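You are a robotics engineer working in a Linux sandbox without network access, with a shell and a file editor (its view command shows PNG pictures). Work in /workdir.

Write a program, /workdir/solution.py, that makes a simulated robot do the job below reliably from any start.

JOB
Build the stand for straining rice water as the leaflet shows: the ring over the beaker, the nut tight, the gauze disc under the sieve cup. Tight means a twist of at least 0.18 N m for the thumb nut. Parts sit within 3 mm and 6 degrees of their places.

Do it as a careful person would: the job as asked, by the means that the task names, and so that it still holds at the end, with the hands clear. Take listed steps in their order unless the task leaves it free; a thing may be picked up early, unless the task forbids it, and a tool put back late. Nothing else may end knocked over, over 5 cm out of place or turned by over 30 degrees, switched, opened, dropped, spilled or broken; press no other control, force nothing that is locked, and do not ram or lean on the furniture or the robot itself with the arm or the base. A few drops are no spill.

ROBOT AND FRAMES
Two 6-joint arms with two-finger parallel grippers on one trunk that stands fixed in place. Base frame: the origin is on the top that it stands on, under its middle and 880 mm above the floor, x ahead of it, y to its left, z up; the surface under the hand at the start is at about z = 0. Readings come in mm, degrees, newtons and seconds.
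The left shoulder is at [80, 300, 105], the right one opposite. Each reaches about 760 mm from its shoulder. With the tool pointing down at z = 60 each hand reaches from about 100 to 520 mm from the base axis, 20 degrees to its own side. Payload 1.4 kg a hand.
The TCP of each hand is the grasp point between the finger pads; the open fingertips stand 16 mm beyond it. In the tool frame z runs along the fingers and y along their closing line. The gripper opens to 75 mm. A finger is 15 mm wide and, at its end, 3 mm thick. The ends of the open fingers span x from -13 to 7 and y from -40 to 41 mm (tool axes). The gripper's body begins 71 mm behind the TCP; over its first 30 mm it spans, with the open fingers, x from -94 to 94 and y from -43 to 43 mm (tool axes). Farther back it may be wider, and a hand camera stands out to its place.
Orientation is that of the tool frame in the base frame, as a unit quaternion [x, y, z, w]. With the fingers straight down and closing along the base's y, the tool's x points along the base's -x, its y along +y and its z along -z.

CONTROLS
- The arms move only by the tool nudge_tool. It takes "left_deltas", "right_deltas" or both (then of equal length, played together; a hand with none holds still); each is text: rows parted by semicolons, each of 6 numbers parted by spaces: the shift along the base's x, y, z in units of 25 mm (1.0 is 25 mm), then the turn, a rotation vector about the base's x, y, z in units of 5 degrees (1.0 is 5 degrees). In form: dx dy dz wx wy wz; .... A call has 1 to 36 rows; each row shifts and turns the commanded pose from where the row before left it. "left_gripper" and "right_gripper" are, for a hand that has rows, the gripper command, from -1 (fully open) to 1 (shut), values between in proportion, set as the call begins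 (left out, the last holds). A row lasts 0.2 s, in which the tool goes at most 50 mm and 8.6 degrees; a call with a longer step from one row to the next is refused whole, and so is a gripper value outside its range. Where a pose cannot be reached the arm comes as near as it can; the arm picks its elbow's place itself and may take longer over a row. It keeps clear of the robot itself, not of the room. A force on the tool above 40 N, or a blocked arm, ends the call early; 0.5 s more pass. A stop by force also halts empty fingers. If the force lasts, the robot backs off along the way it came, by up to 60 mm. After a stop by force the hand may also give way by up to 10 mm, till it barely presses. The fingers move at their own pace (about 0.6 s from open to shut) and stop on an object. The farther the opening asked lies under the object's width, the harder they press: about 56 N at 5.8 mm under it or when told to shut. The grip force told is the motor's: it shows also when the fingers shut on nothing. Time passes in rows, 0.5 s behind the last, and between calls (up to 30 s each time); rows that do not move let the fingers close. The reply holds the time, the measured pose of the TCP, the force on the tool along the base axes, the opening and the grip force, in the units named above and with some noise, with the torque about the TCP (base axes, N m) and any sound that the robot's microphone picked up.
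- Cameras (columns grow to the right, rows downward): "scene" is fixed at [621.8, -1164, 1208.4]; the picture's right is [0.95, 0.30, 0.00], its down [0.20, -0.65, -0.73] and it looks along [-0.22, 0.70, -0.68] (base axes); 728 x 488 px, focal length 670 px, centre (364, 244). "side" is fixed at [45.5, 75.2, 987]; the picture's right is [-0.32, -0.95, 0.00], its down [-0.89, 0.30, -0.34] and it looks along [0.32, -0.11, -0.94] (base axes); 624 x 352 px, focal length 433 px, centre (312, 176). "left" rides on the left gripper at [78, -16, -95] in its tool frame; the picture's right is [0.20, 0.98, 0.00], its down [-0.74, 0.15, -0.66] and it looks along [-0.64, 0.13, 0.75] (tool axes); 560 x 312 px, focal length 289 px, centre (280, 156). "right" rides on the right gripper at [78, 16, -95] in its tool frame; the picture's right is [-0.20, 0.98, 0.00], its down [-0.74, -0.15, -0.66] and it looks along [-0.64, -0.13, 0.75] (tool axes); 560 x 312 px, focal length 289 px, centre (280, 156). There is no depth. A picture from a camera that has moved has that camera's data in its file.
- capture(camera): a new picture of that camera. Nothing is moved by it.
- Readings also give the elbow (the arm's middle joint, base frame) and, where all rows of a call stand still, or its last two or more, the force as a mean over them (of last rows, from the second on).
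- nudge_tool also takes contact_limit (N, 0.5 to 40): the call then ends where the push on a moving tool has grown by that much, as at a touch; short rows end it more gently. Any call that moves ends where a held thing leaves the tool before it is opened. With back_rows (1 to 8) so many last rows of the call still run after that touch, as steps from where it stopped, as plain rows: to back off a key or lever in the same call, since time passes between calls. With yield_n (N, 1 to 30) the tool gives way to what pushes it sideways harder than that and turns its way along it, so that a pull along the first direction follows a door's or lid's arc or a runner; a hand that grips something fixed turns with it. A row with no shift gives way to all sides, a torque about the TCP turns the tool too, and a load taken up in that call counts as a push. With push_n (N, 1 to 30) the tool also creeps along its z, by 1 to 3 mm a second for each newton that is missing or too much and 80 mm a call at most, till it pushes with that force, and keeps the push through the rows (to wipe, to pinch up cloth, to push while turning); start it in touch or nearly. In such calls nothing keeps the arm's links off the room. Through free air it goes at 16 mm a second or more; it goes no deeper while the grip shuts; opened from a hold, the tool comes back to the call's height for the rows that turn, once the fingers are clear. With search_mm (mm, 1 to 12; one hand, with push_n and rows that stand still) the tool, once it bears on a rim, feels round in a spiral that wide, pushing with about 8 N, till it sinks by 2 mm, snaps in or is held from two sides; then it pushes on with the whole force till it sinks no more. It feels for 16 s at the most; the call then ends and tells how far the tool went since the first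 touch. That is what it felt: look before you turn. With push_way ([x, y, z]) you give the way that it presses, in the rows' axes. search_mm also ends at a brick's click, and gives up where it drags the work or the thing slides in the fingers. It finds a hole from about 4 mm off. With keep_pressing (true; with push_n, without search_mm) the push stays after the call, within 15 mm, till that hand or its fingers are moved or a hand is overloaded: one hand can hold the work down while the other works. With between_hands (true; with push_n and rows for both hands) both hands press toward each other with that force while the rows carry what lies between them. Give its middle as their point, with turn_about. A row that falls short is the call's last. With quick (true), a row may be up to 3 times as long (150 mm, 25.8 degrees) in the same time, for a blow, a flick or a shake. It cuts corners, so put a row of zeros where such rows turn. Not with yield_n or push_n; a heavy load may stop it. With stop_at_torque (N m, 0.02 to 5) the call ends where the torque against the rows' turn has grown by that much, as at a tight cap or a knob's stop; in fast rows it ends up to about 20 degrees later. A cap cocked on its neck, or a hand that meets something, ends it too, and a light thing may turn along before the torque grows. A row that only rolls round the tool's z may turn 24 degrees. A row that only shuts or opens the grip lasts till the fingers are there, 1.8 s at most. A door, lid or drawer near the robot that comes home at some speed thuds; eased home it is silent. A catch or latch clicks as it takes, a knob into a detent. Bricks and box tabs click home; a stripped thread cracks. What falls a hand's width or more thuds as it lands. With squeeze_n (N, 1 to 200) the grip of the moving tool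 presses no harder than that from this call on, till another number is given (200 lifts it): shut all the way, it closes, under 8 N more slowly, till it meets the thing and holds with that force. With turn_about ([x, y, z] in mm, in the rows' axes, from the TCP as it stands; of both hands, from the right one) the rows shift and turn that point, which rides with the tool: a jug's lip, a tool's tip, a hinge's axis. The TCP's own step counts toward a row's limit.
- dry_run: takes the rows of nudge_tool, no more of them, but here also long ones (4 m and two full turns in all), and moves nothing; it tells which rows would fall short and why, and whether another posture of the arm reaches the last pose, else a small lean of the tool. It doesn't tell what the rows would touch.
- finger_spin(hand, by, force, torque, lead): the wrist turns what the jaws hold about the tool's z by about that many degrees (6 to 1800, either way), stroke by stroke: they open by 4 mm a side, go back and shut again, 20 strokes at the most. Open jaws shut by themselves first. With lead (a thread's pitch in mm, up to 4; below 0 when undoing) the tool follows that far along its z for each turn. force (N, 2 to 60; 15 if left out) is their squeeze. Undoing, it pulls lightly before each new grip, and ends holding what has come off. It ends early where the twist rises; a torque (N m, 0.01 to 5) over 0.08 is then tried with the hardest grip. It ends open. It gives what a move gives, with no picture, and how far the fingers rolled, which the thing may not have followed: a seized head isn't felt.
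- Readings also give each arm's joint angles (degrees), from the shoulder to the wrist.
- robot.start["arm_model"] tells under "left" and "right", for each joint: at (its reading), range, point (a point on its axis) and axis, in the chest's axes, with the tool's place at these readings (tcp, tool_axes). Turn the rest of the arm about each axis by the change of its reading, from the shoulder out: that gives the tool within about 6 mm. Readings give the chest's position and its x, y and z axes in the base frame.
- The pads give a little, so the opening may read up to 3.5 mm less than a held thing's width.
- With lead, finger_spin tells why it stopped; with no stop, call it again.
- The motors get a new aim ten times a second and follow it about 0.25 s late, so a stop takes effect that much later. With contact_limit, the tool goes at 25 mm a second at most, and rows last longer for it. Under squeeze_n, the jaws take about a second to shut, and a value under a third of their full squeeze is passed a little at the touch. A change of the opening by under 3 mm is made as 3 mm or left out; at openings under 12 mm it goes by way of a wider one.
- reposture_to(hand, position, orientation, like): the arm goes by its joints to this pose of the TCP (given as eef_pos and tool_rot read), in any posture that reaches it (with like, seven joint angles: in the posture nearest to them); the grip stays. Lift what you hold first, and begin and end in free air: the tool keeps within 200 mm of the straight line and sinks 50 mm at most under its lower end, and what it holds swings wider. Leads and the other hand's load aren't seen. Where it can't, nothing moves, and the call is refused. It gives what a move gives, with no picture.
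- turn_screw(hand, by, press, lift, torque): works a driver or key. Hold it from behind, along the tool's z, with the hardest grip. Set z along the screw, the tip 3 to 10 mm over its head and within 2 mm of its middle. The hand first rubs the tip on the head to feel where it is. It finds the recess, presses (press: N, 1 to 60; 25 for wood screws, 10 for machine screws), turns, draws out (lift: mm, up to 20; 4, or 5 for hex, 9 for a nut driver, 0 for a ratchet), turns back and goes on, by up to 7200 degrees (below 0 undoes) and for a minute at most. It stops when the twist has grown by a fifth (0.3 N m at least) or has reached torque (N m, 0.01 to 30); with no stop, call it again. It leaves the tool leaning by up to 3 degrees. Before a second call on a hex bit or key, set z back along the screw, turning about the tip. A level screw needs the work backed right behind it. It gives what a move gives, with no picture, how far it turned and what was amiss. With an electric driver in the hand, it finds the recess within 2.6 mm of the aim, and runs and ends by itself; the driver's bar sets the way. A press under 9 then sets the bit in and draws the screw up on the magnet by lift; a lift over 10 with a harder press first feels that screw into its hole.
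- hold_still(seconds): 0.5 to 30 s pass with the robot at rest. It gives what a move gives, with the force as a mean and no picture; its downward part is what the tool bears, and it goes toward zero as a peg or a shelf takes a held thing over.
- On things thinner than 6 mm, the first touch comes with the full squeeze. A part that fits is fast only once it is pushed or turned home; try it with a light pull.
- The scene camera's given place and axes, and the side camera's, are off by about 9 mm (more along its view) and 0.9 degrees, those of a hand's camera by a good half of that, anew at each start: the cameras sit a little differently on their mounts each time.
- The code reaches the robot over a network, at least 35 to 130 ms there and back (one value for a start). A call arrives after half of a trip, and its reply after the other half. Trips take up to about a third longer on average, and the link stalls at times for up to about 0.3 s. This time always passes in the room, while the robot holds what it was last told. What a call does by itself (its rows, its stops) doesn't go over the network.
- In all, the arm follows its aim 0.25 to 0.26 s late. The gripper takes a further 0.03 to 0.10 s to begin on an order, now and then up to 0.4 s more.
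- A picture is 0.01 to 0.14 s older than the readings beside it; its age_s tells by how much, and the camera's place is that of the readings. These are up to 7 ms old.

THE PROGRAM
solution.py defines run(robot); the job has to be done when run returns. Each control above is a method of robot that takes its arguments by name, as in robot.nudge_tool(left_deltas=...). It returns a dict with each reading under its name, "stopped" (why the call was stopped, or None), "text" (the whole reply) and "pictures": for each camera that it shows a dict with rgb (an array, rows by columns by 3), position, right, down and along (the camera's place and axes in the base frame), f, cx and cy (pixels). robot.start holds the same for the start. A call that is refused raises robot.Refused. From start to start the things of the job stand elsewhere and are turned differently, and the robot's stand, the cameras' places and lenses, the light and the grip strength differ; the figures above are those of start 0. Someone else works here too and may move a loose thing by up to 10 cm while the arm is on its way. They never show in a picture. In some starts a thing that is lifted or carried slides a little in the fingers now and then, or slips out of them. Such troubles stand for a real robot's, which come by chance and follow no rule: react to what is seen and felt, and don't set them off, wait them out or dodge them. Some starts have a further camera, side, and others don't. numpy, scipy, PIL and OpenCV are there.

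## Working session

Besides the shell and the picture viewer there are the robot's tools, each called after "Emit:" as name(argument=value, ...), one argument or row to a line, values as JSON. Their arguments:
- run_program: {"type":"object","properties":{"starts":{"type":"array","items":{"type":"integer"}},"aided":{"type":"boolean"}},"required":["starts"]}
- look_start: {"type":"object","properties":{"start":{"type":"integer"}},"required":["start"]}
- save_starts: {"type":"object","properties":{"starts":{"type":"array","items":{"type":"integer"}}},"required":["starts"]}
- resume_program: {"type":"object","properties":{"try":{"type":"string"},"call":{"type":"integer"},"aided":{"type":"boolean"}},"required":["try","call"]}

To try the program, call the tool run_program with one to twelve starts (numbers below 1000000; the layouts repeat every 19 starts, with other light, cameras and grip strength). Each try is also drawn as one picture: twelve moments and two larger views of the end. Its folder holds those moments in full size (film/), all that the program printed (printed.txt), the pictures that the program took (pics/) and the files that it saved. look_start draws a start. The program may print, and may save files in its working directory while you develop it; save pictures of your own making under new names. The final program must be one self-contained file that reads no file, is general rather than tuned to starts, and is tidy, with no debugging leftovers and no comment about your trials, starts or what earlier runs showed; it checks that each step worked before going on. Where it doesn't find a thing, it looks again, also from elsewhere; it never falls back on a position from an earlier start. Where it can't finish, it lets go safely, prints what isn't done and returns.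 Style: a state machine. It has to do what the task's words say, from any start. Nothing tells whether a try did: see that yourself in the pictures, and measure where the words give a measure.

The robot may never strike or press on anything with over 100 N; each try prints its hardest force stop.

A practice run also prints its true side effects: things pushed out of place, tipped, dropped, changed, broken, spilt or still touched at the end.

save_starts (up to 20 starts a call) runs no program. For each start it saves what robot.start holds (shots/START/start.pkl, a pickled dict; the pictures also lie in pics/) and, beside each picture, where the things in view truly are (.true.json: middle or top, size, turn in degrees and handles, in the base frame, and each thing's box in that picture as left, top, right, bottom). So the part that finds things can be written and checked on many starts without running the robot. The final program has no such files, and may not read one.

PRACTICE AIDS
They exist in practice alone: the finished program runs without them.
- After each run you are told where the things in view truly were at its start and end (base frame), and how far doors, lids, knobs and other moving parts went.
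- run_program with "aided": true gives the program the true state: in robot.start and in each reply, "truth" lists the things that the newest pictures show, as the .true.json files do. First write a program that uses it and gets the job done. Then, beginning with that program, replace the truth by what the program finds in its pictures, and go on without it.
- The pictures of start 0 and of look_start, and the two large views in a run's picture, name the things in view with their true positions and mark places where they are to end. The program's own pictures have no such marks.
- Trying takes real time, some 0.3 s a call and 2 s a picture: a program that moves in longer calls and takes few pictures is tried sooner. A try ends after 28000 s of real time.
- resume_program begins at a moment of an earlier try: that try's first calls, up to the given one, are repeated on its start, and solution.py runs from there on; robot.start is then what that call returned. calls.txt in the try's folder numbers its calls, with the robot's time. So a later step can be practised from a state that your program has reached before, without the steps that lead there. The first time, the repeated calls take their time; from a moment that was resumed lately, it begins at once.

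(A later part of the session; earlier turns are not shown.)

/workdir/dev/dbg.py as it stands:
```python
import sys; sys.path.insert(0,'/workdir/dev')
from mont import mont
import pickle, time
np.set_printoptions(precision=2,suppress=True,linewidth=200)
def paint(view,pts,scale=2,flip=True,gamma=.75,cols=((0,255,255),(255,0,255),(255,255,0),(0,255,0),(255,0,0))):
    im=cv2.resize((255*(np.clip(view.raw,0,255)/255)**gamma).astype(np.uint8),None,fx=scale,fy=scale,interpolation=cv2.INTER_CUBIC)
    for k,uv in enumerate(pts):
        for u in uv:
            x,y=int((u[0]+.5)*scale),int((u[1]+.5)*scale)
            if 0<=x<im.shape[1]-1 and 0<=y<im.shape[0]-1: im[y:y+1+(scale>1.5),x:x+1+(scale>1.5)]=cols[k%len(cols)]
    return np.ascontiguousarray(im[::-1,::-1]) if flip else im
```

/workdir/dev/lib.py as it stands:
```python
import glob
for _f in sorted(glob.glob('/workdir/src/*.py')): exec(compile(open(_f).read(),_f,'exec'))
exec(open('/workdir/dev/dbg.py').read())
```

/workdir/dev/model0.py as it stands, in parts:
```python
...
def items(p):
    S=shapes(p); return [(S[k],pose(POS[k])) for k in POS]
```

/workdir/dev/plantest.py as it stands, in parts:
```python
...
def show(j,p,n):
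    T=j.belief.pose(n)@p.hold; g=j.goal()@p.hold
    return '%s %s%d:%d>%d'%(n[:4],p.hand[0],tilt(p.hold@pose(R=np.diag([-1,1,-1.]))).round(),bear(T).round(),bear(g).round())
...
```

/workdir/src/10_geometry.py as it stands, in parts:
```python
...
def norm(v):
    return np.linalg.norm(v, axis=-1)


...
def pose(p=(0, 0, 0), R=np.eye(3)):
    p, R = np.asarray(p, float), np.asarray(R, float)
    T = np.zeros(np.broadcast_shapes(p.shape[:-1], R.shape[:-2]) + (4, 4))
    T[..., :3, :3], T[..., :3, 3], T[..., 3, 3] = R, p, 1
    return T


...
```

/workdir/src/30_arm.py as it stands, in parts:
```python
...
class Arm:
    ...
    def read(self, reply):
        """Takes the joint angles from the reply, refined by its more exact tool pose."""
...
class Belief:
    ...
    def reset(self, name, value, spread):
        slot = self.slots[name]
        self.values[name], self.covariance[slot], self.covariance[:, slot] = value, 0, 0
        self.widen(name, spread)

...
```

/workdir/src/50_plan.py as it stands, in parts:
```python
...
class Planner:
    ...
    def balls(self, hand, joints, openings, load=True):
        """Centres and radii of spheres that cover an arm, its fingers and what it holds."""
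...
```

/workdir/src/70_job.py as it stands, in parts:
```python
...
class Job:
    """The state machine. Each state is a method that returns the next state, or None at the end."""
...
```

```bash
cd /workdir && cat src/20_things.py
```

```text
# ------------------------------------------------------------------------------------------------------ things

BOARD_HALF, BOARD_TOP, BOARD_COLOUR = (150, 210), 12, np.array([.87, 1, 1.11])
UPRIGHT, ON_SIDE, INVERTED = turn([0, 0, 0]), turn([0, 90, 0]), turn([0, 180, 0])
BEARINGS = np.arange(0, 360, 15)


@dataclass(eq=False)
class Grip:
    """A family of ways to hold a part, in the part's frame."""
    point: tuple            # between the pads; turns with the bearing about the part's axis
    bite: float             # how far the fingertips reach beyond that point
    width: float
    opening: float
    bearings: object
    pitches: object
    cost: float = 0

    def hold(self, yaw, pitch):
        return pose(place(yawed(yaw), self.point), aim(yaw, pitch)) @ pose((.5, 0, self.bite - FINGERTIP))


@dataclass
class Thing:
    mesh: Mesh
    colour: str
    bulk: list              # solids for collision checks
    home: object = None     # where the board holds it
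    lines: object = None    # printed lines (starts, ends) by which a clear thing is seen

    def facing(self, eye, outward=-1):
        """Which of the printed lines are seen squarely enough to show, and face the eye by at least so much."""
        sights = unit(eye - self.lines[0])
        return (abs(sights[:, 2]) < .85) & ((sights * unit(self.lines[0] * [1, 1, 0])).sum(1) >= outward)


@dataclass
class Part(Thing):
    base: str = ''          # the thing that it is put on
    seat: tuple = ()        # its place on that thing
    headings: object = ()   # the ways that it may be turned there; none for a round part
    key: float = 0          # the level of the part that meets the guide of its place
    entry: float = 0        # height over its place at which it does so
    stages: tuple = ()      # heights over its place at which it is lined up; it comes in at the first
    draw: float = 25        # how far it is lifted straight from where it lies
    slack: float = 1        # sideways error that its guide takes up with ease
    push: float = 5         # N
    squeeze: float = 30     # N
    threaded: bool = False
    grips: tuple = ()
    rests: tuple = ()       # (axes, height of its origin) of the ways it can lie on a flat top

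    def turnable(self, lie):
        """Whether it matters how the part is turned when it lies so."""
        return len(self.headings) > 0 or abs(lie[2, 2]) < .9


def hoops(*rings):
    starts = [circle(radius, z, 48) for radius, z in rings]
    return np.array([np.vstack(starts), np.vstack([np.roll(ring, -1, 0) for ring in starts])])


FIXTURES = {
    'board': Thing(Mesh(box(-150, 150, -210, 210, 0, 12)), 'slate', [Block((-150, -210, 0), (150, 210, 12))], pose()),
    'foot': Thing(
        Mesh(slab((-45, 45, -75, 75, 0), (-45, 45, -75, 75, 12.6), (-43.6, 43.6, -73.6, 73.6, 14)),
             lathe([(19, 14), (18, 14), (18, 56), (13.4, 56), (11.4, 53), (11.4, 14)], (0, 46), 4),
             lathe([(34, 14), (33, 14), (33, 22), (28.75, 22), (26.75, 19), (26.75, 14), (26, 14)], (0, -28))),
        'crimson', [Block((-45, -75, 0), (45, 75, 14)), Block((-18, 28, 0), (18, 64, 56)), rod(33, 0, 22, (0, -28))],
        pose((20, 0, 12))),
    'holder': Thing(Mesh(lathe([(20, 0), (20, 22), (12, 22), (12, 0)], sides=4)), 'wood',
                    [Block((-20, -20, 0), (20, 20, 22))], pose((118, 40, 12))),
    'tripod': Thing(Mesh(lathe([(31, 47), (39, 47), (39, 58), (31, 58), (31, 47)])), 'wood',
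                    [rod(40, 0, 58)], pose((105, 155, 12))),
    'peg': Thing(Mesh(lathe([(0, 0), (2.5, 0), (2.5, 7), (0, 7)], sides=12)), 'wood', [rod(4, 0, 7)],
                 pose((118, -45, 12))),
    'bars': Thing(Mesh(box(-11, 11, 38, 46, 0, 8), box(-37, 37, -42, -34, 0, 8)), 'wood',
                  [Block((-11, 38, 0), (11, 46, 8)), Block((-37, -42, 0), (37, -34, 8))], pose((-100, 0, 12))),
}

# Room kept free for what stands round the board: low things left and right, a shelf, the leaflet.
SURROUNDINGS = [
    (Block((-230, -520, 0), (200, -300, 95)), pose()),
    (Block((-50, -520, 0), (200, -226, 95)), pose()),
    (Block((-190, 208, 0), (0, 440, 24)), pose()),
    (Block((-150, 390, 215), (300, 700, 700)), pose()),
    (Block((0, -500, 0), (200, 500, 320)), pose((176, 0, 0), turn(28 * Y))),
]

PARTS = {
    'post': Part(
        Mesh(lathe([(0, 0), (11, 0), (11, 127), (6.75, 127), (6.75, 144), (5.5, 146), (0, 146)], sides=4),
             lathe([(2.8, 146), (2.8, 158), (0, 158)], sides=16)),
        'brown', [Block((-11, -11, 0), (11, 11, 127)), rod(8, 127, 146), rod(3, 146, 158)], pose((118, 40, 12)),
        base='foot', seat=(0, 46, 14), headings=range(0, 360, 90), entry=42, stages=(66, 48),
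        draw=40, slack=1, push=8, squeeze=45,
        grips=(Grip((0, 0, 100), 16, 22, 56, range(0, 360, 90), range(10, 70, 5)),),
        rests=((UPRIGHT, 0), (ON_SIDE, 11))),
    'beaker': Part(
        Mesh(lathe([(0, 0), (25.7, 0), (28.5, 85), (27.3, 85), (24.5, 3), (0, 3)])), 'line', [rod(28.5, 0, 85)],
        lines=hoops((26.25, 16.25), (26.75, 32.25), (27.25, 48.25), (27.75, 64.25)),
        base='foot', seat=(0, -28, 14), entry=8, stages=(32, 14), draw=30, slack=1.2, push=3, squeeze=15,
        grips=(Grip((0, 0, 62), 13, 55, 75, BEARINGS, range(10, 95, 5)),
               Grip((0, 0, 50), 13, 54, 75, BEARINGS, [*range(-115, -40, 10), *range(95, 120, 10)], 1)),
        rests=((UPRIGHT, 0), (turn([0, 88.1, 0]), 25.7))),
    'ring': Part(
        Mesh(lathe([(7, 0), (14, 0), (14, 20), (7, 20), (7, 0)], sides=4), box(-9, 9, -37.5, -13.5, 0, 10),
             lathe([(30.7, 0), (39, 0), (39, 10), (32.7, 10), (30.7, 8), (30.7, 0)], (0, -74))),
        'pale', [Block((-14, -14, 0), (14, 14, 20)), Block((-9, -40, 0), (9, 0, 10)),
                 Tube((30.7, 39), (0, 10), (0, -74))], pose((-100, 49.5, 20)),
        base='post', seat=(0, 0, 127), headings=(0,), entry=19, stages=(50, 38, 24),
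        draw=30, slack=.6, push=6, squeeze=50,
        grips=(Grip((0, 0, 17.5), 4, 28, 48, (0, 180), range(0, 60, 5)),
               Grip((0, 0, 11), 8, 28, 50, (90, 270), range(0, 60, 5))),
        rests=((UPRIGHT, 0),)),
    'nut': Part(
        Mesh(lathe([(3, 8), (3, 0), (9.7, 0), (9.7, 4), (13, 4), (13.8, 5), (13.8, 15), (13, 16), (3, 16), (3, 8)])),
        'gold', [rod(14, 0, 16)],
        base='post', seat=(0, 0, 147), entry=11, stages=(32, 16), slack=.5, push=3, squeeze=30, threaded=True,
        grips=(Grip((0, 0, 11), 5, 28, 48, BEARINGS, range(0, 95, 5)),
               Grip((0, 0, 10), 4, 28, 48, BEARINGS, [*range(-75, -40, 5), *range(105, 140, 5)], 1)),
        rests=((UPRIGHT, 0), (ON_SIDE, 13.8), (INVERTED, 16))),
    'cone': Part(
        Mesh(lathe([(0, 0), (5, 0), (6, 18), (30, 48), (30, 56), (38.8, 56), (38.8, 92), (37, 92), (37, 58.5),
                    (31, 58.5), (29, 50), (0, 20)])),
        'green', [Tube((37, 38.8), (56, 92)), rod(38.8, 56, 58.5), rod(30, 36, 56), rod(14, 0, 36)],
        pose((105, 155, 14)),
        base='ring', seat=(0, -74, -46), key=48, entry=8, stages=(72, 30, 14),
        draw=70, slack=1.2, push=3, squeeze=25,
        grips=tuple(Grip((0, side * 37.7, 84), 9, 2, 26, BEARINGS, range(10, 65, 5)) for side in (1, -1)),
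        rests=((INVERTED, 92),)),
    'disc': Part(
        Mesh(lathe([(0, 0), (34.4, 0), (34.4, 4.7), (28.8, 4.7), (28.8, 1), (6, 1), (6, 18), (0, 18)])),
        'pale', [rod(34.4, 0, 4.5), rod(6, 0, 18)],
        base='cone', seat=(0, 0, 58.5), entry=33.5, stages=(54, 39), slack=1.2, push=1.5, squeeze=25,
        grips=(Grip((0, 0, 13.5), 5, 12, 30, BEARINGS, range(0, 50, 5)),),
        rests=((UPRIGHT, 0),)),
    'cup': Part(
        Mesh(lathe([(0, 0), (33, 0), (36, 4), (36, 12), (41.3, 12), (41.3, 34), (38.8, 34), (38.8, 14.25),
                    (31.5, 14.25), (31.5, 2), (0, 2)]),
             loft([[(85.5, 5.4, z), (76, 10.5, z), (40, 10.5, z), (40, -10.5, z), (76, -10.5, z), (85.5, -5.4, z)]
                   for z in (25.5, 30.8)])),
        'yellow', [Tube((38.8, 41.3), (12, 34)), rod(38, 0, 14.3), Block((40, -10.5, 25), (85.5, 10.5, 31))],
        base='cone', seat=(0, 0, 80), headings=(-90,), entry=12, stages=(34, 17),
        slack=1, push=4, squeeze=35,
        grips=tuple(Grip((0, side * 39.9, 27), 8, 2.5, 26, BEARINGS, range(0, 65, 5)) for side in (1, -1)),
        rests=((UPRIGHT, 0),)),
    'lid': Part(
        Mesh(lathe([(0, 0), (35, 0), (38, 3), (38, 7), (43, 7), (43, 10.7), (7.9, 12.7), (7.9, 31), (0, 31)])),
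        'brown', [rod(43, 0, 12.7), rod(7.9, 0, 31)],
        base='cup', seat=(0, 0, 27), entry=7, stages=(28, 12), slack=1, push=4, squeeze=30,
        grips=(Grip((0, 0, 24), 8, 16, 40, BEARINGS, range(0, 65, 5)),),
        rests=((UPRIGHT, 0),)),
}
THINGS = {**FIXTURES, **PARTS}
CUP_BODY = Mesh(lathe([(0, 0), (37, 0), (43, 12), (43, 35), (0, 35)], sides=24))


def over_board(points, margin=0):
    return (abs(points[..., :2]) < np.add(BOARD_HALF, margin)).all(-1)


# ----------------------------------------------------------------------------------------------------- gripper

FINGERTIP = 16
# sections of a finger: z, least and greatest x, inner and outer y from the pad
FINGER = np.array([(-63, -93, 7, 4.3, 24.3), (-56, -90, 7, 3.8, 23), (-50, -65, 7.2, 3.4, 21.4),
                   (-12.7, -27, 7, 0, 6.4), (FINGERTIP, -5, 4.7, 0, 3.2)])
ROLL_AXIS = -43.5
PALM = Mesh(box(-92, 4, -44, 44, -86, -64), lathe([(0, -190), (30, -190), (30, -86), (0, -86)], (ROLL_AXIS, 0), 12))
# spheres (x, y, z, radius) round the gripper's body and the camera with its bracket
PALM_BALLS = np.vstack([grid(np.linspace(-86, -2, 7), np.linspace(-38, 38, 6), [-72], [10]),
                        grid((-80, -8), (-30, 0, 30), [-88], [16]), grid([ROLL_AXIS], [0], (-115, -145, -175), [42]),
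                        [(10, 0, -120, 28), (45, 0, -115, 30), (84, 0, -104, 40)]])
SPARE = .2      # share of their radii that the spheres can do without at a pinch


@functools.lru_cache(None)
def finger_mesh(opening):
    half = opening / 2
    return Mesh(slab(*[(x0, x1, half + y0, half + y1, z) for z, x0, x1, y0, y1 in FINGER]),
                slab(*[(x0, x1, -half - y1, -half - y0, z) for z, x0, x1, y0, y1 in FINGER]))


def finger_points(*openings):
    points = []
    for opening, z in itertools.product(openings, (-56, -47, -34, -22, -12, -3, 4, 10, FINGERTIP)):
        x0, x1, y0, y1 = (np.interp(z, FINGER[:, 0], FINGER[:, i]) for i in range(1, 5))
        points += [(x, side * (opening / 2 + y), z) for side in (1, -1)
                   for x, y in ((x0, y0), (x1, y0), (x0, y1), (x1, y1), ((x0 + x1) / 2, y1))]
    return np.array(points)
```

```bash
cd /workdir && cat dev/show.py | head -60; ls runs | tail -8; ls runs/024_start4 | head; cat dev/plantest.py
```

```text
"""show.py RUN [redo] [zoom=name] CALL...: overlays of the looks that ended at these calls; redo runs the look anew with the present code"""
import sys,os
exec(open('/workdir/dev/lib.py').read())
from PIL import Image
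def find(run):
    return run if os.path.isdir(run) else sorted((glob.glob('/workdir/runs/%s'%run) or glob.glob('/workdir/runs/*%s*'%run)))[-1]
class Rec:
    def __init__(s,run):
        s.run=find(run); s.calls,s.snaps=pickle.load(open(s.run+'/calls.pkl','rb')); s.start=s.calls[0][2]
        s.pics=sorted([f for f in glob.glob(s.run+'/pics/*.png') if '/000_' not in f],key=lambda f:int(os.path.basename(f).split('_')[0]))
    def capture(s,camera):
        r=dict(s.calls[s.i][2]); r['pictures']={camera:dict(r['pictures'][camera],rgb=np.array(Image.open(s.pics[s.k]).convert('RGB')))}; s.i+=1; s.k+=1
        return r
    def at(s,call):
        return min(s.snaps,key=lambda n:abs(n['call']+len(n['hands'])-1-call))
    def job(s,n,redo=False):
        j=Job(s); s.i,s.k=n['call'],n['shot']
        for h in HANDS: vars(j.arms[h]).update(n['arms'][h])
        vars(j.eyes).update({k:__import__('copy').deepcopy(v) for k,v in n['eyes'].items()}); j.belief.holders=dict(n['holders']); j.belief.seen_at=dict(n['seen_at']); j.belief.restore(n['saved'])
        if redo: j.out=j.eyes.look(n['hands'],n['focus'],*n['args'][0],**n['args'][1])
        else:
            for h in n['hands']: j.eyes.capture(h)
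            j.belief.restore(n.get('after',n['saved']))
        return j
def overlay(j,h,zoom=None,size=420,dots=True):
    names=[n for n in THINGS if n in j.belief]+list(HANDS); v=j.eyes.views[h]
    pts=[t[1][0] for t in j.eyes.measure([h],names,4 if zoom is None else 3)] if dots else []
    if zoom is None: return paint(v,pts,1.25)
    v.pose=j.belief.camera(h)[0]; px=v.pixels(place(j.belief.pose(zoom),THINGS[zoom].mesh.corners)); px=np.clip(px,0,v.size)
    c=(px.min(0)+px.max(0))/2; r=max(np.ptp(px,axis=0).max()/2+14,36); k=size/(2*r)
    im=cv2.warpAffine((255*(np.clip(v.raw,0,255)/255)**.75).astype(np.uint8),np.array([[k,0,-(c[0]-r)*k],[0,k,-(c[1]-r)*k]]),(size,size),flags=cv2.INTER_CUBIC)
    cols=((0,255,255),(255,0,255),(255,255,0),(0,255,0),(255,0,0))
    for i,uv in enumerate(pts):
        for x,y in ((uv-c+r)*k).astype(int):
            if 0<=x<size-1 and 0<=y<size-1: im[y:y+2,x:x+2]=cols[i%5]
    return np.ascontiguousarray(im[::-1,::-1])
if __name__=='__main__':
    A=sys.argv[1:]; R=Rec(A[0]); zoom=next((a[5:] for a in A if a.startswith('zoom=')),None); ims,labs=[],[]
    for c in [a for a in A[1:] if a.rstrip('lr').isdigit()]:
        n=R.at(int(c.rstrip('lr'))); j=R.job(n,'redo' in A)
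        for h in n['hands']:
            if c[-1] in 'lr' and c[-1]!=h[0]: continue
            ims.append(overlay(j,h,zoom,dots='plain' not in A)); labs.append('%s %s %s'%(c,h,n['focus']))
    mont(ims,'/workdir/v/a.png',min(len(ims),4 if zoom else 2),1,labs)
023_start2
023_start4
024_start11
024_start3
024_start4
024_start5
024_start7
024_start9
calls.pkl
calls.txt
film
film.png
log.txt
pics
points.pkl
printed.txt
solution.py
exec(open('dev/lib.py').read())
import json,os
SIDE=int(os.environ.get('SIDE',1))
N={'square post':('post',79),'filter cone':('cone',46),'sieve lid':('lid',15.5),'thumb nut':('nut',8),'gauze disc':('disc',9),'ring arm':('ring',10),'sieve cup':('cup',17),'measuring beaker':('beaker',42.5)}
def truth(s):
    t={}
    for c in('side','left','right','scene'):
        try: t.update({x['name']:x for x in json.load(open('shots/%d/pics/000_%s.true.json'%(s,c)))['things']})
        except FileNotFoundError: pass
    return t
def make(s):
    st=pickle.load(open('shots/%d/start.pkl'%s,'rb')); t={**truth(s+19),**truth(s)}
    class R: start=st
    j=Job(R); b=np.array(t['strainer parts board']['centre'])*[1,1,0]; j.belief.reset('base',pose(-b),np.ones(6))
    for k,(n,dz) in N.items():
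        if PARTS[n].home is not None: T=PARTS[n].home
        else:
            x=t[k]; c=np.array(x['centre'])-b; R_=turn(x['yaw']*Z*(n=='cup'))
            if x['tilt']>60: R_=turn({4:183,15:179,18:16}[s]*Z)@PARTS[n].rests[1][0]
            elif x['tilt']>5: R_=turn(-x['tilt']*Y)
            T=pose(c-R_@PARTS[n].mesh.centre,R_)
        j.belief.reset(n,T,np.ones(6))
    for h in HANDS: j.eyes.views[h]=View(st['pictures'][h])
    return j,b
def put(j,h,q): j.arms[h].reading=q.copy(); j.arms[h].command=q.copy()
def bear(T): return np.arctan2(-T[1,0]+T[1,2]*0,-T[0,0])/RAD
def show(j,p,n):
    T=j.belief.pose(n)@p.hold; g=j.goal()@p.hold
    return '%s %s%d:%d>%d'%(n[:4],p.hand[0],tilt(p.hold@pose(R=np.diag([-1,1,-1.]))).round(),bear(T).round(),bear(g).round())
def trial(j,verbose=True):
    out=[]; tries=0
    while j.todo:
        for h,sd in zip(HANDS,(1,-1)): put(j,h,j.arms[h].chain.solve(pose((230,300*sd,200),aim(-20*sd,20)))[0])
        n=j.name='nut' if j.shut_in('nut') and tries<3 else j.todo[0]; part=PARTS[n]
        try:
            tries+=1
            if tries>4: raise Setback
            p=j.plan=j.planner.plan(n,j.seat(n),None,(),j.ahead(n)); g=j.goal(); o=show(j,p,n)
            if p.stop is not None:
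                out.append(o+' STOP%s t%d'%(origin(g)[:2].round(),tilt(g))); j.belief.reset(n,g,np.ones(6)); continue
            out.append(o)
        except Setback: g=j.seat(n)@yawed(part.headings[0] if len(part.headings) else 0); out.append(n+' NONE')
        j.belief.reset(n,g,np.ones(6)); j.todo.remove(n); tries=0
        if os.environ.get('UPTO')==n: break
    return out
if __name__=='__main__':
  for s in map(int,sys.argv[1:]) if sys.argv[1:] else range(19):
    j,b=make(s); t0=time.time(); out=trial(j)
    print(s,b[:2],' | '.join(out),'%.0fs'%(time.time()-t0))
```

```bash
cd /workdir && cat dev/lib.py | head -20; cat > dev/meet.py <<'EOF'
exec(open('/workdir/dev/show.py').read().split("if __name__")[0])
np.set_printoptions(precision=0,suppress=True)
seen=set()
for d in sorted(glob.glob('/workdir/runs/0[12]*')):
    try: calls=pickle.load(open(d+'/calls.pkl','rb'))[0]
    except Exception: continue
    j=None
    for i,(n,k,r) in enumerate(calls):
        if isinstance(r,dict) and 'would meet' in r.get('text',''):
            if j is None:
                class R: start=calls[0][2]
                if 'rgb' not in R.start['pictures']['left']: continue
                j=Job(R); j.belief.reset('base',pose(),np.ones(6))
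            j.mover.read(r)
            key=tuple(np.round(np.r_[j.arms['left'].reading,j.arms['right'].reading]/8))
            if key in seen: continue
            seen.add(key)
            a,ra=j.planner.balls('left',j.arms['left'].reading,[j.arms['left'].width]); b,rb=j.planner.balls('right',j.arms['right'].reading,[j.arms['right'].width])
            D=norm(a[:,None]-b)-ra[:,None]-rb; p,q=np.unravel_index(D.argmin(),D.shape)
            print(d[-11:],i,r['text'].split('would meet')[1][:16],'gap %.0f'%D.min(),p,a[p],ra[p],q,b[q],rb[q],j.arms['left'].reading,j.arms['right'].reading)
EOF
python3 dev/meet.py
```

```text
import glob
for _f in sorted(glob.glob('/workdir/src/*.py')): exec(compile(open(_f).read(),_f,'exec'))
exec(open('/workdir/dev/dbg.py').read())Traceback (most recent call last):
  File "/workdir/dev/meet.py", line 8, in <module>
    for i,(n,k,r) in enumerate(calls):
          ^^^^^^^
ValueError: too many values to unpack (expected 3)
```

```bash
cd /workdir && sed -i "s#runs/0\[12\]\*#runs/0[12]*#; s#    j=None#    j=None\n    if not isinstance(calls,list) or len(calls[0])!=3: continue#" dev/meet.py && python3 dev/meet.py
```

```text
013_start25 182  the other arm;  gap 9 10 [350. -12. 364.] 44.0 15 [338. -63. 329.] 10.0 [ 47.  22.  66.  71. 127.  59.] [ 26.  -3. 101.  37.  50. -37.]
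/019_start1 72  the robot's bod gap 324 0 [ 50. 300. 164.] 48.0 67 [ 73. -70. 196.] -0.0 [ -3. -27. 108.  84.  83. -19.] [ 68. -35. 132.  61.  87. -12.]
/019_start1 75  the robot's bod gap 412 15 [198. 188. 165.] 10.0 67 [ 260. -212.  283.] -0.0 [ 13. -19. 134.  87.  60. -78.] [  0. -27. 106.  82.  83. -26.]
/019_start1 104  the robot's bod gap 324 0 [ 49. 300. 163.] 48.0 67 [ 75. -70. 196.] -0.0 [ -3. -28. 108.  85.  83. -19.] [ 68. -35. 132.  61.  87. -12.]
/019_start2 491  the robot's bod gap 396 72 [283. 224. 291.] -0.0 67 [ 185. -153.  215.] -0.0 [ -2. -27. 106.  79.  84. -18.] [ 22. -44. 132.  67.  81. -21.]
/019_start2 501  the robot's bod gap 381 74 [240. 238. 275.] -0.0 67 [ 180. -133.  211.] -0.0 [ -2. -27. 106.  79.  84. -18.] [ 28. -42. 134.  61.  80. -21.]
/019_start2 505  the robot's bod gap 374 74 [240. 238. 275.] -0.0 67 [ 177. -125.  208.] -0.0 [ -2. -27. 105.  79.  84. -18.] [ 31. -42. 135.  59.  80. -21.]
/019_start5 47  the robot's bod gap 393 72 [210. 163. 197.] -0.0 67 [ 268. -217.  282.] -0.0 [ 13. -38. 134.  63.  76. -27.] [ -1. -27. 107.  81.  82. -21.]
020_start15 71  the robot's bod gap 369 10 [126. 168. 255.] 44.0 67 [ 273. -216.  294.] -0.0 [ 63. -43. 142.  67. 115.  70.] [ -1. -28. 106.  79.  82. -20.]
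020_start15 75  the robot's bod gap 369 10 [118. 165. 249.] 44.0 69 [ 231. -232.  274.] -0.0 [ 67. -43. 143.  67. 117.  68.] [ -1. -28. 107.  79.  81. -20.]
020_start18 51  the other arm;  gap 34 12 [380.  95. 256.] 10.0 10 [376.  20. 302.] 44.0 [ 19.  17.  82.  69.  56. -69.] [ 45.  25.  77.  53. 114.  38.]
/020_start4 64  the robot's bod gap 296 67 [ 6. 35. 93.] -0.0 0 [  50. -299.  164.] 48.0 [112. -15. 141.  52. 120. -58.] [ -4. -27. 107.  81.  83. -21.]
024_start11 79  the other arm;  gap 5 72 [261. 206. 288.] -0.0 10 [295. 173. 276.] 44.0 [  1. -28. 107.  82.  79. -21.] [64. 42. 61. 34. 79. -8.]
024_start11 124  the other arm;  gap 26 72 [266. 205. 288.] -0.0 10 [272. 138. 268.] 44.0 [  2. -28. 108.  79.  81. -20.] [ 64.  39.  58.  76. 115.  58.]
/024_start4 638  the other arm;  gap 30 72 [271. 215. 293.] -0.0 10 [223. 159. 288.] 44.0 [ -2. -28. 107.  78.  80. -24.] [ 70.  36.  61.  65. 105.  37.]
/024_start4 643  the other arm;  gap 30 72 [271. 215. 293.] -0.0 10 [225. 160. 313.] 44.0 [ -2. -28. 107.  78.  80. -24.] [ 70.  38.  52.  72. 105.  36.]
/024_start4 653  the other arm;  gap 27 82 [251. 226. 273.] -0.0 55 [255. 186. 258.] 16.0 [ -2. -28. 107.  78.  80. -24.] [ 70.  42.  42.  79. 104.  37.]
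/024_start4 658  the other arm;  gap 19 72 [270. 215. 293.] -0.0 10 [253. 156. 309.] 44.0 [ -2. -28. 107.  78.  80. -24.] [ 67.  42.  47.  77. 104.  34.]
/024_start4 664  the other arm;  gap 30 72 [270. 215. 293.] -0.0 10 [250. 149. 320.] 44.0 [ -2. -28. 107.  78.  80. -24.] [ 67.  38.  51.  73. 103.  33.]
/024_start5 65  the other arm;  gap 10 114 [211. 256. 214.] -0.0 67 [206. 247. 210.] -0.0 [ -3. -27. 108.  83.  80. -22.] [71. 33. 69. 45. 97.  9.]
/024_start5 499  the other arm;  gap 35 102 [228. 245. 235.] -0.0 16 [236. 205. 216.] 10.0 [ -4. -28. 107.  84.  80. -21.] [ 72.  34.  64.  59. 105.  28.]
/024_start5 504  the other arm;  gap 28 72 [262. 222. 286.] -0.0 10 [222. 167. 309.] 44.0 [ -4. -28. 107.  84.  80. -21.] [ 71.  37.  56.  64. 106.  26.]
/024_start5 519  the other arm;  gap 28 72 [261. 222. 285.] -0.0 10 [222. 166. 309.] 44.0 [ -4. -28. 107.  84.  80. -21.] [ 71.  37.  56.  64. 106.  26.]
/024_start5 537  the other arm;  gap 28 72 [260. 222. 285.] -0.0 10 [221. 166. 309.] 44.0 [ -4. -28. 107.  84.  80. -21.] [ 71.  37.  56.  64. 106.  26.]
```

View /workdir/start0/pics/000_scene.png

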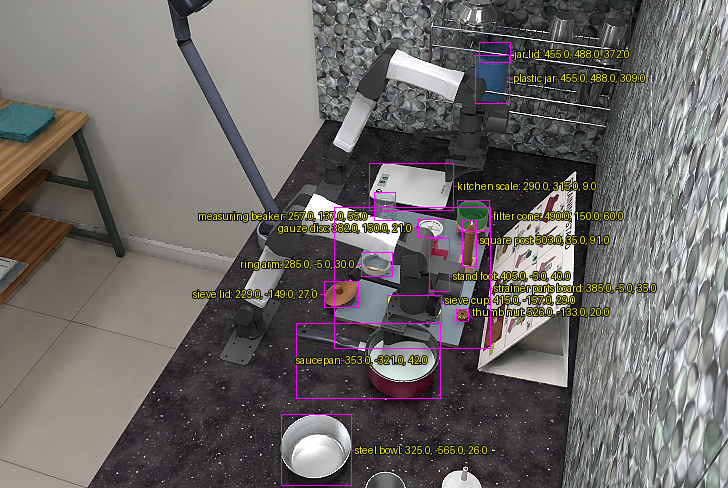

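```bash
cd /workdir && python3 - <<'EOF'
import json,glob,numpy as np
for s in range(0,39):
    t={}
    for f in glob.glob('shots/%d/pics/*.true.json'%s): t.update({x['name']:x for x in json.load(open(f))['things']})
    b=np.array(t['strainer parts board']['centre'])
    if s<2: print({k:(np.round(np.array(v.get('centre',v.get('top')))-b*[1,1,0]).tolist(),v.get('size')) for k,v in t.items()})
    print(s,b[:2],t['strainer parts board']['yaw'],end=' | ')
EOF
```

```text
{'square post': ([118.0, 40.0, 91.0], [22.0, 22.0, 158.0]), 'measuring beaker': ([-128.0, 142.0, 55.0], [57.0, 57.0, 85.0]), 'ring arm': ([-100.0, 0.0, 30.0], [127.0, 78.0, 20.0]), 'filter cone': ([105.0, 155.0, 60.0], [78.0, 78.0, 92.0]), 'gauze disc': ([-3.0, 155.0, 21.0], [68.0, 68.0, 18.0]), 'sieve cup': ([30.0, -152.0, 29.0], [127.0, 83.0, 34.0]), 'sieve lid': ([-156.0, -144.0, 27.0], [86.0, 86.0, 31.0]), 'thumb nut': ([141.0, -128.0, 20.0], [28.0, 28.0, 16.0]), 'saucepan': ([-32.0, -316.0, 42.0], [313.0, 161.0, 84.0]), 'kitchen scale': ([-95.0, 320.0, 9.0], [170.0, 220.0, 18.0]), 'kitchen scale tare button': ([-179.0, 262.0, 19.0], None), 'plastic jar': ([70.0, 493.0, 309.0], [84.0, 84.0, 137.0]), 'steel bowl': ([-60.0, -560.0, 26.0], [132.0, 132.0, 53.0]), 'stand foot': ([20.0, 0.0, 40.0], [150.0, 90.0, 56.0]), 'strainer parts board': ([0.0, 0.0, 35.0], [420.0, 300.0, 70.0]), 'jar lid': ([70.0, 493.0, 372.0], [80.0, 80.0, 16.0])}
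0 [385.  -5.] -90.0 | {'square post': ([118.0, 40.0, 91.0], [22.0, 22.0, 158.0]), 'measuring beaker': ([-125.0, 176.0, 55.0], [57.0, 57.0, 85.0]), 'ring arm': ([-100.0, 0.0, 30.0], [127.0, 78.0, 20.0]), 'filter cone': ([105.0, 155.0, 60.0], [78.0, 78.0, 92.0]), 'gauze disc': ([-25.0, 178.0, 21.0], [68.0, 68.0, 18.0]), 'sieve cup': ([30.0, -152.0, 29.0], [127.0, 83.0, 34.0]), 'sieve lid': ([-130.0, -139.0, 28.0], [86.0, 86.0, 31.0]), 'thumb nut': ([142.0, -122.0, 20.0], [28.0, 28.0, 16.0]), 'saucepan': ([-32.0, -316.0, 42.0], [313.0, 161.0, 84.0]), 'kitchen scale': ([-95.0, 320.0, 9.0], [170.0, 220.0, 18.0]), 'kitchen scale tare button': ([-179.0, 262.0, 19.0], None), 'plastic jar': ([70.0, 493.0, 309.0], [84.0, 84.0, 137.0]), 'steel bowl': ([-60.0, -560.0, 26.0], [132.0, 132.0, 53.0]), 'stand foot': ([20.0, 0.0, 40.0], [150.0, 90.0, 56.0]), 'strainer parts board': ([0.0, 0.0, 35.0], [420.0, 300.0, 70.0]), 'jar lid': ([70.0, 493.0, 372.0], [80.0, 80.0, 16.0])}
1 [385.  -5.] -90.0 | 2 [335. -55.] -90.0 | 3 [385.  -5.] -90.0 | 4 [385.  -5.] -90.0 | 5 [385.  45.] -90.0 | 6 [385.  -5.] -90.0 | 7 [335. -55.] -90.0 | 8 [385.  -5.] -90.0 | 9 [335.  -5.] -90.0 | 10 [335.  -5.] -90.0 | 11 [385.  95.] -90.0 | 12 [385.  45.] -90.0 | 13 [335. -55.] -90.0 | 14 [335.  45.] -90.0 | 15 [385.  45.] -90.0 | 16 [385.  -5.] -90.0 | 17 [385.  -5.] -90.0 | 18 [385. -55.] -90.0 | 19 [385.  -5.] -90.0 | 20 [385.  -5.] -90.0 | 21 [335. -55.] -90.0 | 22 [385.  -5.] -90.0 | 23 [385.  -5.] -90.0 | 24 [385.  45.] -90.0 | 25 [385.  -5.] -90.0 | 26 [335. -55.] -90.0 | 27 [385.  -5.] -90.0 | 28 [335.  -5.] -90.0 | 29 [335.  -5.] -90.0 | 30 [385.  95.] -90.0 | 31 [385.  45.] -90.0 | 32 [335. -55.] -90.0 | 33 [335.  45.] -90.0 | 34 [385.  45.] -90.0 | 35 [385.  -5.] -90.0 | 36 [385.  -5.] -90.0 | 37 [385.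 -55.] -90.0 | 38 [385.  -5.] -90.0 | 
```

```bash
cd /workdir && cat dev/sub.py; for s in 3 5 9 11 4; do echo "--- $s"; grep -n -B4 "== recover" runs/024_start$s/log.txt | cut -c1-170 | grep -v "look\|--" | head -24; done
```

```text
def sub(f,a,b,n=1):
    f='/workdir/'+f if f.startswith('dev') else next(iter(__import__('glob').glob('/workdir/src/%s*'%f)))
    s=open(f).read(); assert a in s,(f,a); assert n==0 or s.count(a)==1,('many',a); open(f,'w').write(s.replace(a,b))
def cut(f,a,b,new):
    f='/workdir/'+f if f.startswith('dev') else next(iter(__import__('glob').glob('/workdir/src/%s*'%f)))
    s=open(f).read(); i=s.index(a); j=s.index(b,i+1) if b else len(s); open(f,'w').write(s[:i]+new+s[j:])
--- 3
450-540 line l off [-0.2  1.1  1.5  0.1 -0.   0. ] F [-2.6  3.1 -1.2] w 3.6
452-541 == carry ['cup'] t=926.4
453-541 plan left pitch 40 bearing -41 > -75 
454:541 == recover ['cup'] t=926.4
--- 5
64- 61 == grasp ['beaker'] t=112.9
65- 63 jaws r (75,) 75.1
66- 64 REFUSED reposture_to it found no way there; nothing moved
67- 66 REFUSED reposture_to it found no way there; nothing moved
68: 66 == recover ['beaker'] t=117.1
71- 66 == approach ['beaker'] t=117.1
72- 66 route r 2 to [-146.  136.  115.] [ 67.  40.  55.  57.  79. -20.]
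73- 67 REFUSED reposture_to it found no way there; nothing moved
74- 69 REFUSED reposture_to it found no way there; nothing moved
75: 69 == recover ['beaker'] t=121.4
76- 69 == choose ['beaker'] t=121.4
77- 69 plan right pitch 35 bearing 29 > 60 
78- 69 == approach ['beaker'] t=121.4
79: 69 == recover ['beaker'] t=121.4
82- 69 == approach ['beaker'] t=121.4
83- 69 route r 2 to [-139.  136.  115.] [ 62.  46.  44.  68.  61. -51.]
84- 70 REFUSED reposture_to it found no way there; nothing moved
85- 72 REFUSED reposture_to it found no way there; nothing moved
86: 72 == recover ['beaker'] t=133.6
446-496 == carry ['cup'] t=886.8
447-496 plan right pitch 35 bearing 45 > 29 STOP [-80. 130.  12.   0.   0. -15.]
448-496 route r 3 to [-104.  162.   75.] [ 70.  51.  45.  55. 112.  35.]
449:500 == recover ['cup'] t=909.3
454-503 == carry ['cup'] t=911.8
--- 9
390-476 plan right pitch 32 bearing 46 > 45 
391-476 route r 3 to [ 15. -33. 241.] [42. 11. 69. 69. 88. -2.]
392-478 STOPPED stopped in row 18 (right hand): the held thing left the tool; the commanded pose is now the measured one
393-478 SOUND heard: thud
394:479 == recover ['disc'] t=865.2
461-546 line r off [ 2.  -0.1  0.6  0.1 -0.4 -0. ] F [-0.1 -0.2 -1.5] w 3.8
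463-547 == carry ['cup'] t=981.0
464-547 plan right pitch 2 bearing 44 > -31 STOP [-80. 130.  12.   0.   0. -75.]
465:547 == recover ['cup'] t=981.0
--- 11
19- 10 search post True [ 254.8    4.5   11.  -126.8    1.   126.9] TRUE [122.  36.  91.] t4 y-90.0 err [ 53.9 -30.3 -80. ] t90 | post=0.26(0.8) post=0.25(0.8) post=0.38(
21- 10 search post True [ 254.8    4.2   11.  -126.8    1.   126.8] TRUE [122.  36.  91.] t4 y-90.0 err [ 53.8 -30.5 -80. ] t90 | post=0.28(0.9) post=0.35(1.1) post=0.38(
22- 10 == choose ['post'] t=35.0
23: 10 == recover ['post'] t=35.0
48- 29 route l 3 to [ 20.  43. 187.] [ 25.   8.  83.  62. 104.  27.]
49- 31 route r 2 to [  -4. -140.  167.] [ 32.  29.  61.  74.  59. -59.]
50- 32 == align ['post'] t=82.3
52: 34 == recover ['post'] t=82.3
84- 70 route r 2 to [-207. -399.  198.] [ -2. -27. 107.  81.  83. -21.]
85- 72 == choose ['post'] t=142.3
86- 72 plan right pitch 45 bearing 46 > 45 
87- 72 == approach ['beaker'] t=142.3
88: 72 == recover ['beaker'] t=142.3
94- 75 search beaker True [-104.6  156.2   12.6    0.7   -0.5    1.1] TRUE [-103.  154.   55.] t0 y-63.0 err [-1.9  1.6  0.1] t1 | beak=0.20(0.5) beak=0.21(0.5) beak=0.18
95- 75 == grasp ['beaker'] t=172.4
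96- 77 jaws r (75,) 75.0
97: 80 == recover ['beaker'] t=179.4
139-122 == choose ['beaker'] t=269.8
140-122 plan right pitch 30 bearing -1 > -0 STOP [ 100. -100.   12.    0.    0.    0.]
141-122 == approach ['ring'] t=269.8
142-122 route r 3 to [-117.   50.   87.] [ 69.  48.  46.  72. 117.  61.]
143:125 == recover ['ring'] t=282.1
234-217 line l off [-1.4  1.4 -0.9 -0.   0.2  0.1] F [ 0.  -0.6 -2. ] w 26.7
236-218 == carry ['nut'] t=435.5
--- 4
187-205 route r 2 to [-112.  -14.  263.] [ 59.   5.  70.  73. 105.  23.]
189-208 search nut True [126.4  31.   25.8 -99.5  43.3  99.5] TRUE [  66. -105.   20.] t0 y-168.0 err [ 55.  141.9   5.8] t90 | nut=0.29(1.0) nut=0.18(0.6) nut=0.20(0.7) 
190-208 == choose ['nut'] t=358.6
191:208 == recover ['nut'] t=358.6
485-631 line r off [ 0.   0.1 -0.9 -0.2  0.7 -0.1] F [ 0.1 -0.1 -1.5] w 3.3
487-632 == carry ['cup'] t=1074.7
488-632 plan right pitch 25 bearing 48 > 28 STOP [-80. 130.  12.   0.   0. -15.]
489:632 == recover ['cup'] t=1074.7
494-635 == carry ['cup'] t=1087.9
495-635 plan right pitch 25 bearing 48 > 27 STOP [-80. 130.  12.   0.   0. -15.]
496-635 route r 4 to [-103.  163.   76.] [ 68.  46.  51.  63. 105.  37.]
497:639 == recover ['cup'] t=1113.4
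502-642 == carry ['cup'] t=1116.2
503-642 plan right pitch 25 bearing 31 > 27 STOP [-80. 130.  12.   0.   0. -15.]
504-642 route r 2 to [-102.  163.   76.] [ 68.  46.  51.  63. 105.  37.]
505:644 == recover ['cup'] t=1120.9
510-647 == carry ['cup'] t=1122.3
511-647 plan right pitch 25 bearing 31 > 26 STOP [-80. 130.  12.   0.   0. -15.]
512-647 route r 2 to [-102.  163.   76.] [ 68.  46.  51.  63. 105.  37.]
513:649 == recover ['cup'] t=1126.5
518-652 == carry ['cup'] t=1128.8
519-652 plan right pitch 25 bearing 31 > 26 STOP [-80. 130.  12.   0.   0. -15.]
520-652 route r 3 to [-102.  163.   76.] [ 68.  46.  51.  63. 105.  37.]
521:654 == recover ['cup'] t=1133.1
```

```bash
cd /workdir; ./L 024_start11 0 36 200 | head -60; echo; ./L 024_start11 214 224 200
```

```text
 0 == survey ['post'] t=0.0
 4 search post True [118.1 40.1 12 0 0.1 -0.6] TRUE [118 40 91] t0 y-90.0 err [0.2 0.1 0] t0 | post=0.34(1.0) post=0.47(1.4) post=0.12(0.3) post=0.12(0.4) post=0.12(0.4) post=0.15(0.5)
 4 search beaker True [-102.7 154.9 12 -0.1 -0.1 1.6] TRUE [-103 154 55] t0 y-63.0 err [0.3 1 -0.5] t0 | beak=0.14(0.0) beak=0.17(0.4) beak=0.09(0.1) beak=0.15(0.0) beak=0.09(0.0) beak=0.16(0.1)
 4 search ring True [-100.4 50.5 20.2 0 -0.1 -0.4] TRUE [-100 0 30] t0 y-90.0 err [-0.7 1.1 0.2] t0 | ring=0.34(1.1) ring=0.08(0.3) ring=0.10(0.3) ring=0.08(0.3) ring=0.10(0.3)
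 4 search nut True [110 -10.4 11.8 0 0 0] TRUE [108 -9 20] t0 y21.0 err [2 -1.4 -0.2] t0 | nut=0.24(0.8) nut=0.36(1.2) nut=0.24(0.8) nut=0.43(1.4) nut=0.46(1.5) nut=0.46(1.5)
 4 search cone True [105 155.3 14 -0.2 -0.2 0] TRUE [105 155 60] t0 y-90.0 err [-0.2 0.5 0] t0 | cone=0.57(1.7) cone=0.06(0.0) cone=0.05(0.2) cone=0.02(0.0) cone=0.04(0.1)
 4 search disc False | disc=0.07(0.2) disc=0.26(0.9) disc=0.02(0.1) disc=0.11(0.4)
 4 search cup True [-6 -161 12 0.2 -0.1 -5.3] TRUE [30 -152 29] t0 y0.0 err [-14 -11.1 0.1] t0 | cup=0.18(0.5) cup=0.50(1.5) cup=0.36(1.1) cup=0.39(1.2)
 4 search lid True [-102.5 -140.9 12.1 0 0 -0.6] TRUE [-102 -141 28] t0 y101.0 err [-0.5 0.1 -0.4] t0 | lid=0.41(1.2) lid=0.08(0.2) lid=0.16(0.5) lid=0.07(0.2) lid=0.08(0.3)
 4 == seek ['post'] t=2.6
 4 route r 2 to [-212 -389 200] [-2 -27 107 81 83 -21]
 5 route l 2 to [-173 221 146] [-5 -30 121 82 77 -57]
 7 look l None None | fix=0.29 fix=0.47
 7 search disc True [-30.6 162.4 11.9 0 0 -0.2] TRUE [-31 162 21] t0 y149.0 err [0.4 0.4 -0.1] t0 | disc=0.53(1.8) disc=0.06(0.2) disc=0.12(0.4) disc=0.04(0.1)
 7 == choose ['post'] t=25.1
 7 plan left pitch 25 bearing -1 > 0 
 7 == approach ['post'] t=25.1
 7 route l 3 to [109 40 151] [19 33 57 67 100 21]
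 10 search post True [254.8 4.5 11 -126.8 1 126.9] TRUE [122 36 91] t4 y-90.0 err [53.9 -30.3 -80] t90 | post=0.26(0.8) post=0.25(0.8) post=0.38(1.2) post=0.51(1.6) post=0.09(0.3) post=0.14(0.4)
 10 look l post True at [254.8 4.5 11 -126.8 1 126.9] TRUE [122 36 91] t4 y-90.0 err [53.9 -30.3 -80] t90 | 
 10 search post True [254.8 4.2 11 -126.8 1 126.8] TRUE [122 36 91] t4 y-90.0 err [53.8 -30.5 -80] t90 | post=0.28(0.9) post=0.35(1.1) post=0.38(1.1) post=0.53(1.6) post=0.09(0.3) post=0.15(0.4)
 10 == choose ['post'] t=35.0
 10 == recover ['post'] t=35.0
 10 == seek ['post'] t=35.0
 10 route l 2 to [-145 200 200] [-2 -27 107 81 83 -21]
 12 route l 2 to [-60 59 147] [28 -7 106 56 98 17]
 15 look l None None | fix=0.16 fix=0.51
 15 search post True [138.4 37.4 11.3 -9.2 5.2 1.4] TRUE [118 51 91] t10 y-90.0 err [27.3 -0.9 -2.1] t11 | post=0.16(0.5) post=0.39(1.2) post=0.37(1.1) post=0.30(0.9) post=0.21(0.6) post=0.23(0.7)
 15 == choose ['post'] t=49.5
 15 plan left pitch 30 bearing 2 > 0 
 15 == approach ['post'] t=49.5
 15 route l 3 to [138 56 148] [12 33 57 63 90 21]
 18 look l post True at [133.8 38.8 11.4 -9.6 1.9 4.4] TRUE [118 51 91] t10 y-90.0 err [17.9 1.1 -1.7] t10 | fix=0.25 fix=0.27 post=0.21(0.6) post=0.27(0.8)
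 18 search post True [130.3 40 15.3 -8.8 -5.3 4] TRUE [118 51 91] t10 y-90.0 err [4.6 0.8 2.1] t10 | post=0.36(1.1) post=0.10(0.3) post=0.28(0.9) post=0.08(0.2) post=0.21(0.6) post=0.19(0.6)
 18 == grasp ['post'] t=57.1
 20 jaws l (56,) 56.0
 22 line l off [-0.7 -1.5 -4 0.1 0.8 -0.2] F [3.2 -0.3 1.7] w 56.0
 23 trim True 1 [-0.4 -1.3 -1.3 0.2 0.2 0]
 24 look l post True at [129.2 40.3 12.1 -9.4 -0.1 1] TRUE [118 51 91] t10 y-90.0 err [11 2.2 -0.9] t9 | fix=0.34 fix=0.35 post=0.33(1.0) post=0.42(1.3)
 25 line l off [-0.6 1 -1.9 0.4 0.3 0.1] F [4.1 -0.6 1] w 56.0
 25 trim True 0 [-0.7 1.1 -2 0.4 0.3 0.1]
 27 jaws l (0, 45) 20.9
 27 == lift ['post'] t=69.8
 28 line l off [-0.6 -0.5 -5.1 0.3 0.8 -0.1] F [-3.2 1.2 -2.7] w 20.9
 29 look l post True misfit [107.1 -6.1 22.9 -8.9 0.6 -2.6] slip [-2.1 4.3 -3.7 1 0.1 2.9] TRUE [117 51 127] t9 y-90.0 err [11.3 1.2 -0.1] t9 | fix=0.39 fix=0.46 post=0.45(1.4)
 29 == carry ['post'] t=72.2
 29 plan left pitch 30 bearing 0 > 0 
 29 route l 3 to [20 43 187] [25 8 83 62 104 27]
 31 route r 2 to [-4 -140 167] [32 29 61 74 59 -59]
 32 == align ['post'] t=82.3
 34 look rl post True misfit [-14 -4.3 61.2 0.2 0.5 3.5] slip [8.3 -2.2 -6.8 -1.9 -0.7 -3.3] TRUE [6 40 166] t1 y-90.0 err [0.7 1.5 0.2] t1 | fix=0.28 fix=0.37 fix=0.62 post=0.36(1.1) post=0.39(1.2) p
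 34 == recover ['post'] t=82.3
 35 look l post True misfit [-14.1 -4.9 61.1 0.3 0.1 -0.4] slip [8.4 -2.9 -7.1 0 -1 0.2] TRUE [6 40 166] t1 y-90.0 err [0.1 0.6 0.1] t0 | fix=0.63 post=0.52(1.6)
 35 == lift ['post'] t=82.3
 36 line l off [-0.1 0.4 -1.9 0.2 0.4 0.1] F [-2.2 1 -3] w 20.9

214 line l off [-1.2 -0.1 1.5 0 0.3 0.1] F [0.1 0.5 0.9] w 47.6
214 trim True 0 [-1.3 -0.1 1.5 0 0.3 0.1]
216 jaws l (0, 30) 26.7
216 == lift ['nut'] t=433.5
217 line l off [-1.4 1.4 -0.9 0 0.2 0.1] F [0 -0.6 -2] w 26.7
218 look l nut True misfit [86.4 -53.7 -137.5 0.5 0.8 -14.8] slip [0.4 0.4 0.3 -0.4 0.2 0.3] TRUE [105 -8 43] t0 y20.0 err [-0.5 -0.1 0.3] t1 | fix=0.58 nut=0.53(1.8)
218 == carry ['nut'] t=435.5
218 plan left pitch 25 bearing -60 > -45 
218 == recover ['nut'] t=435.5
219 look l nut True misfit [86.8 -54.7 -134.3 0.2 0.4 -14.9] slip [0.1 -0.1 -0.2 0 -0.2 0] TRUE [105 -10 46] t0 y20.0 err [-0.1 0.9 0.5] t1 | fix=0.10 fix=0.58 nut=0.51(1.7)
219 == lift ['nut'] t=435.5
220 line l off [-2 0.2 0.2 0 0 -0.1] F [0.3 0.1 -1.9] w 26.7
221 look l nut True misfit [83.9 -53.7 -112 0.3 0.7 -15] slip [0.2 -0.1 -0.3 0.1 -0.3 0] TRUE [102 -9 68] t0 y20.0 err [0.1 0.9 0.9] t0 | fix=0.58 nut=0.46(1.5)
221 == carry ['nut'] t=449.4
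221 plan left pitch 25 bearing -60 > -45 
221 route l 4 to [15 49 226] [19 13 68 76 81 -19]
223 route r 2 to [-95 -102 286] [49 18 49 80 80 -14]
```

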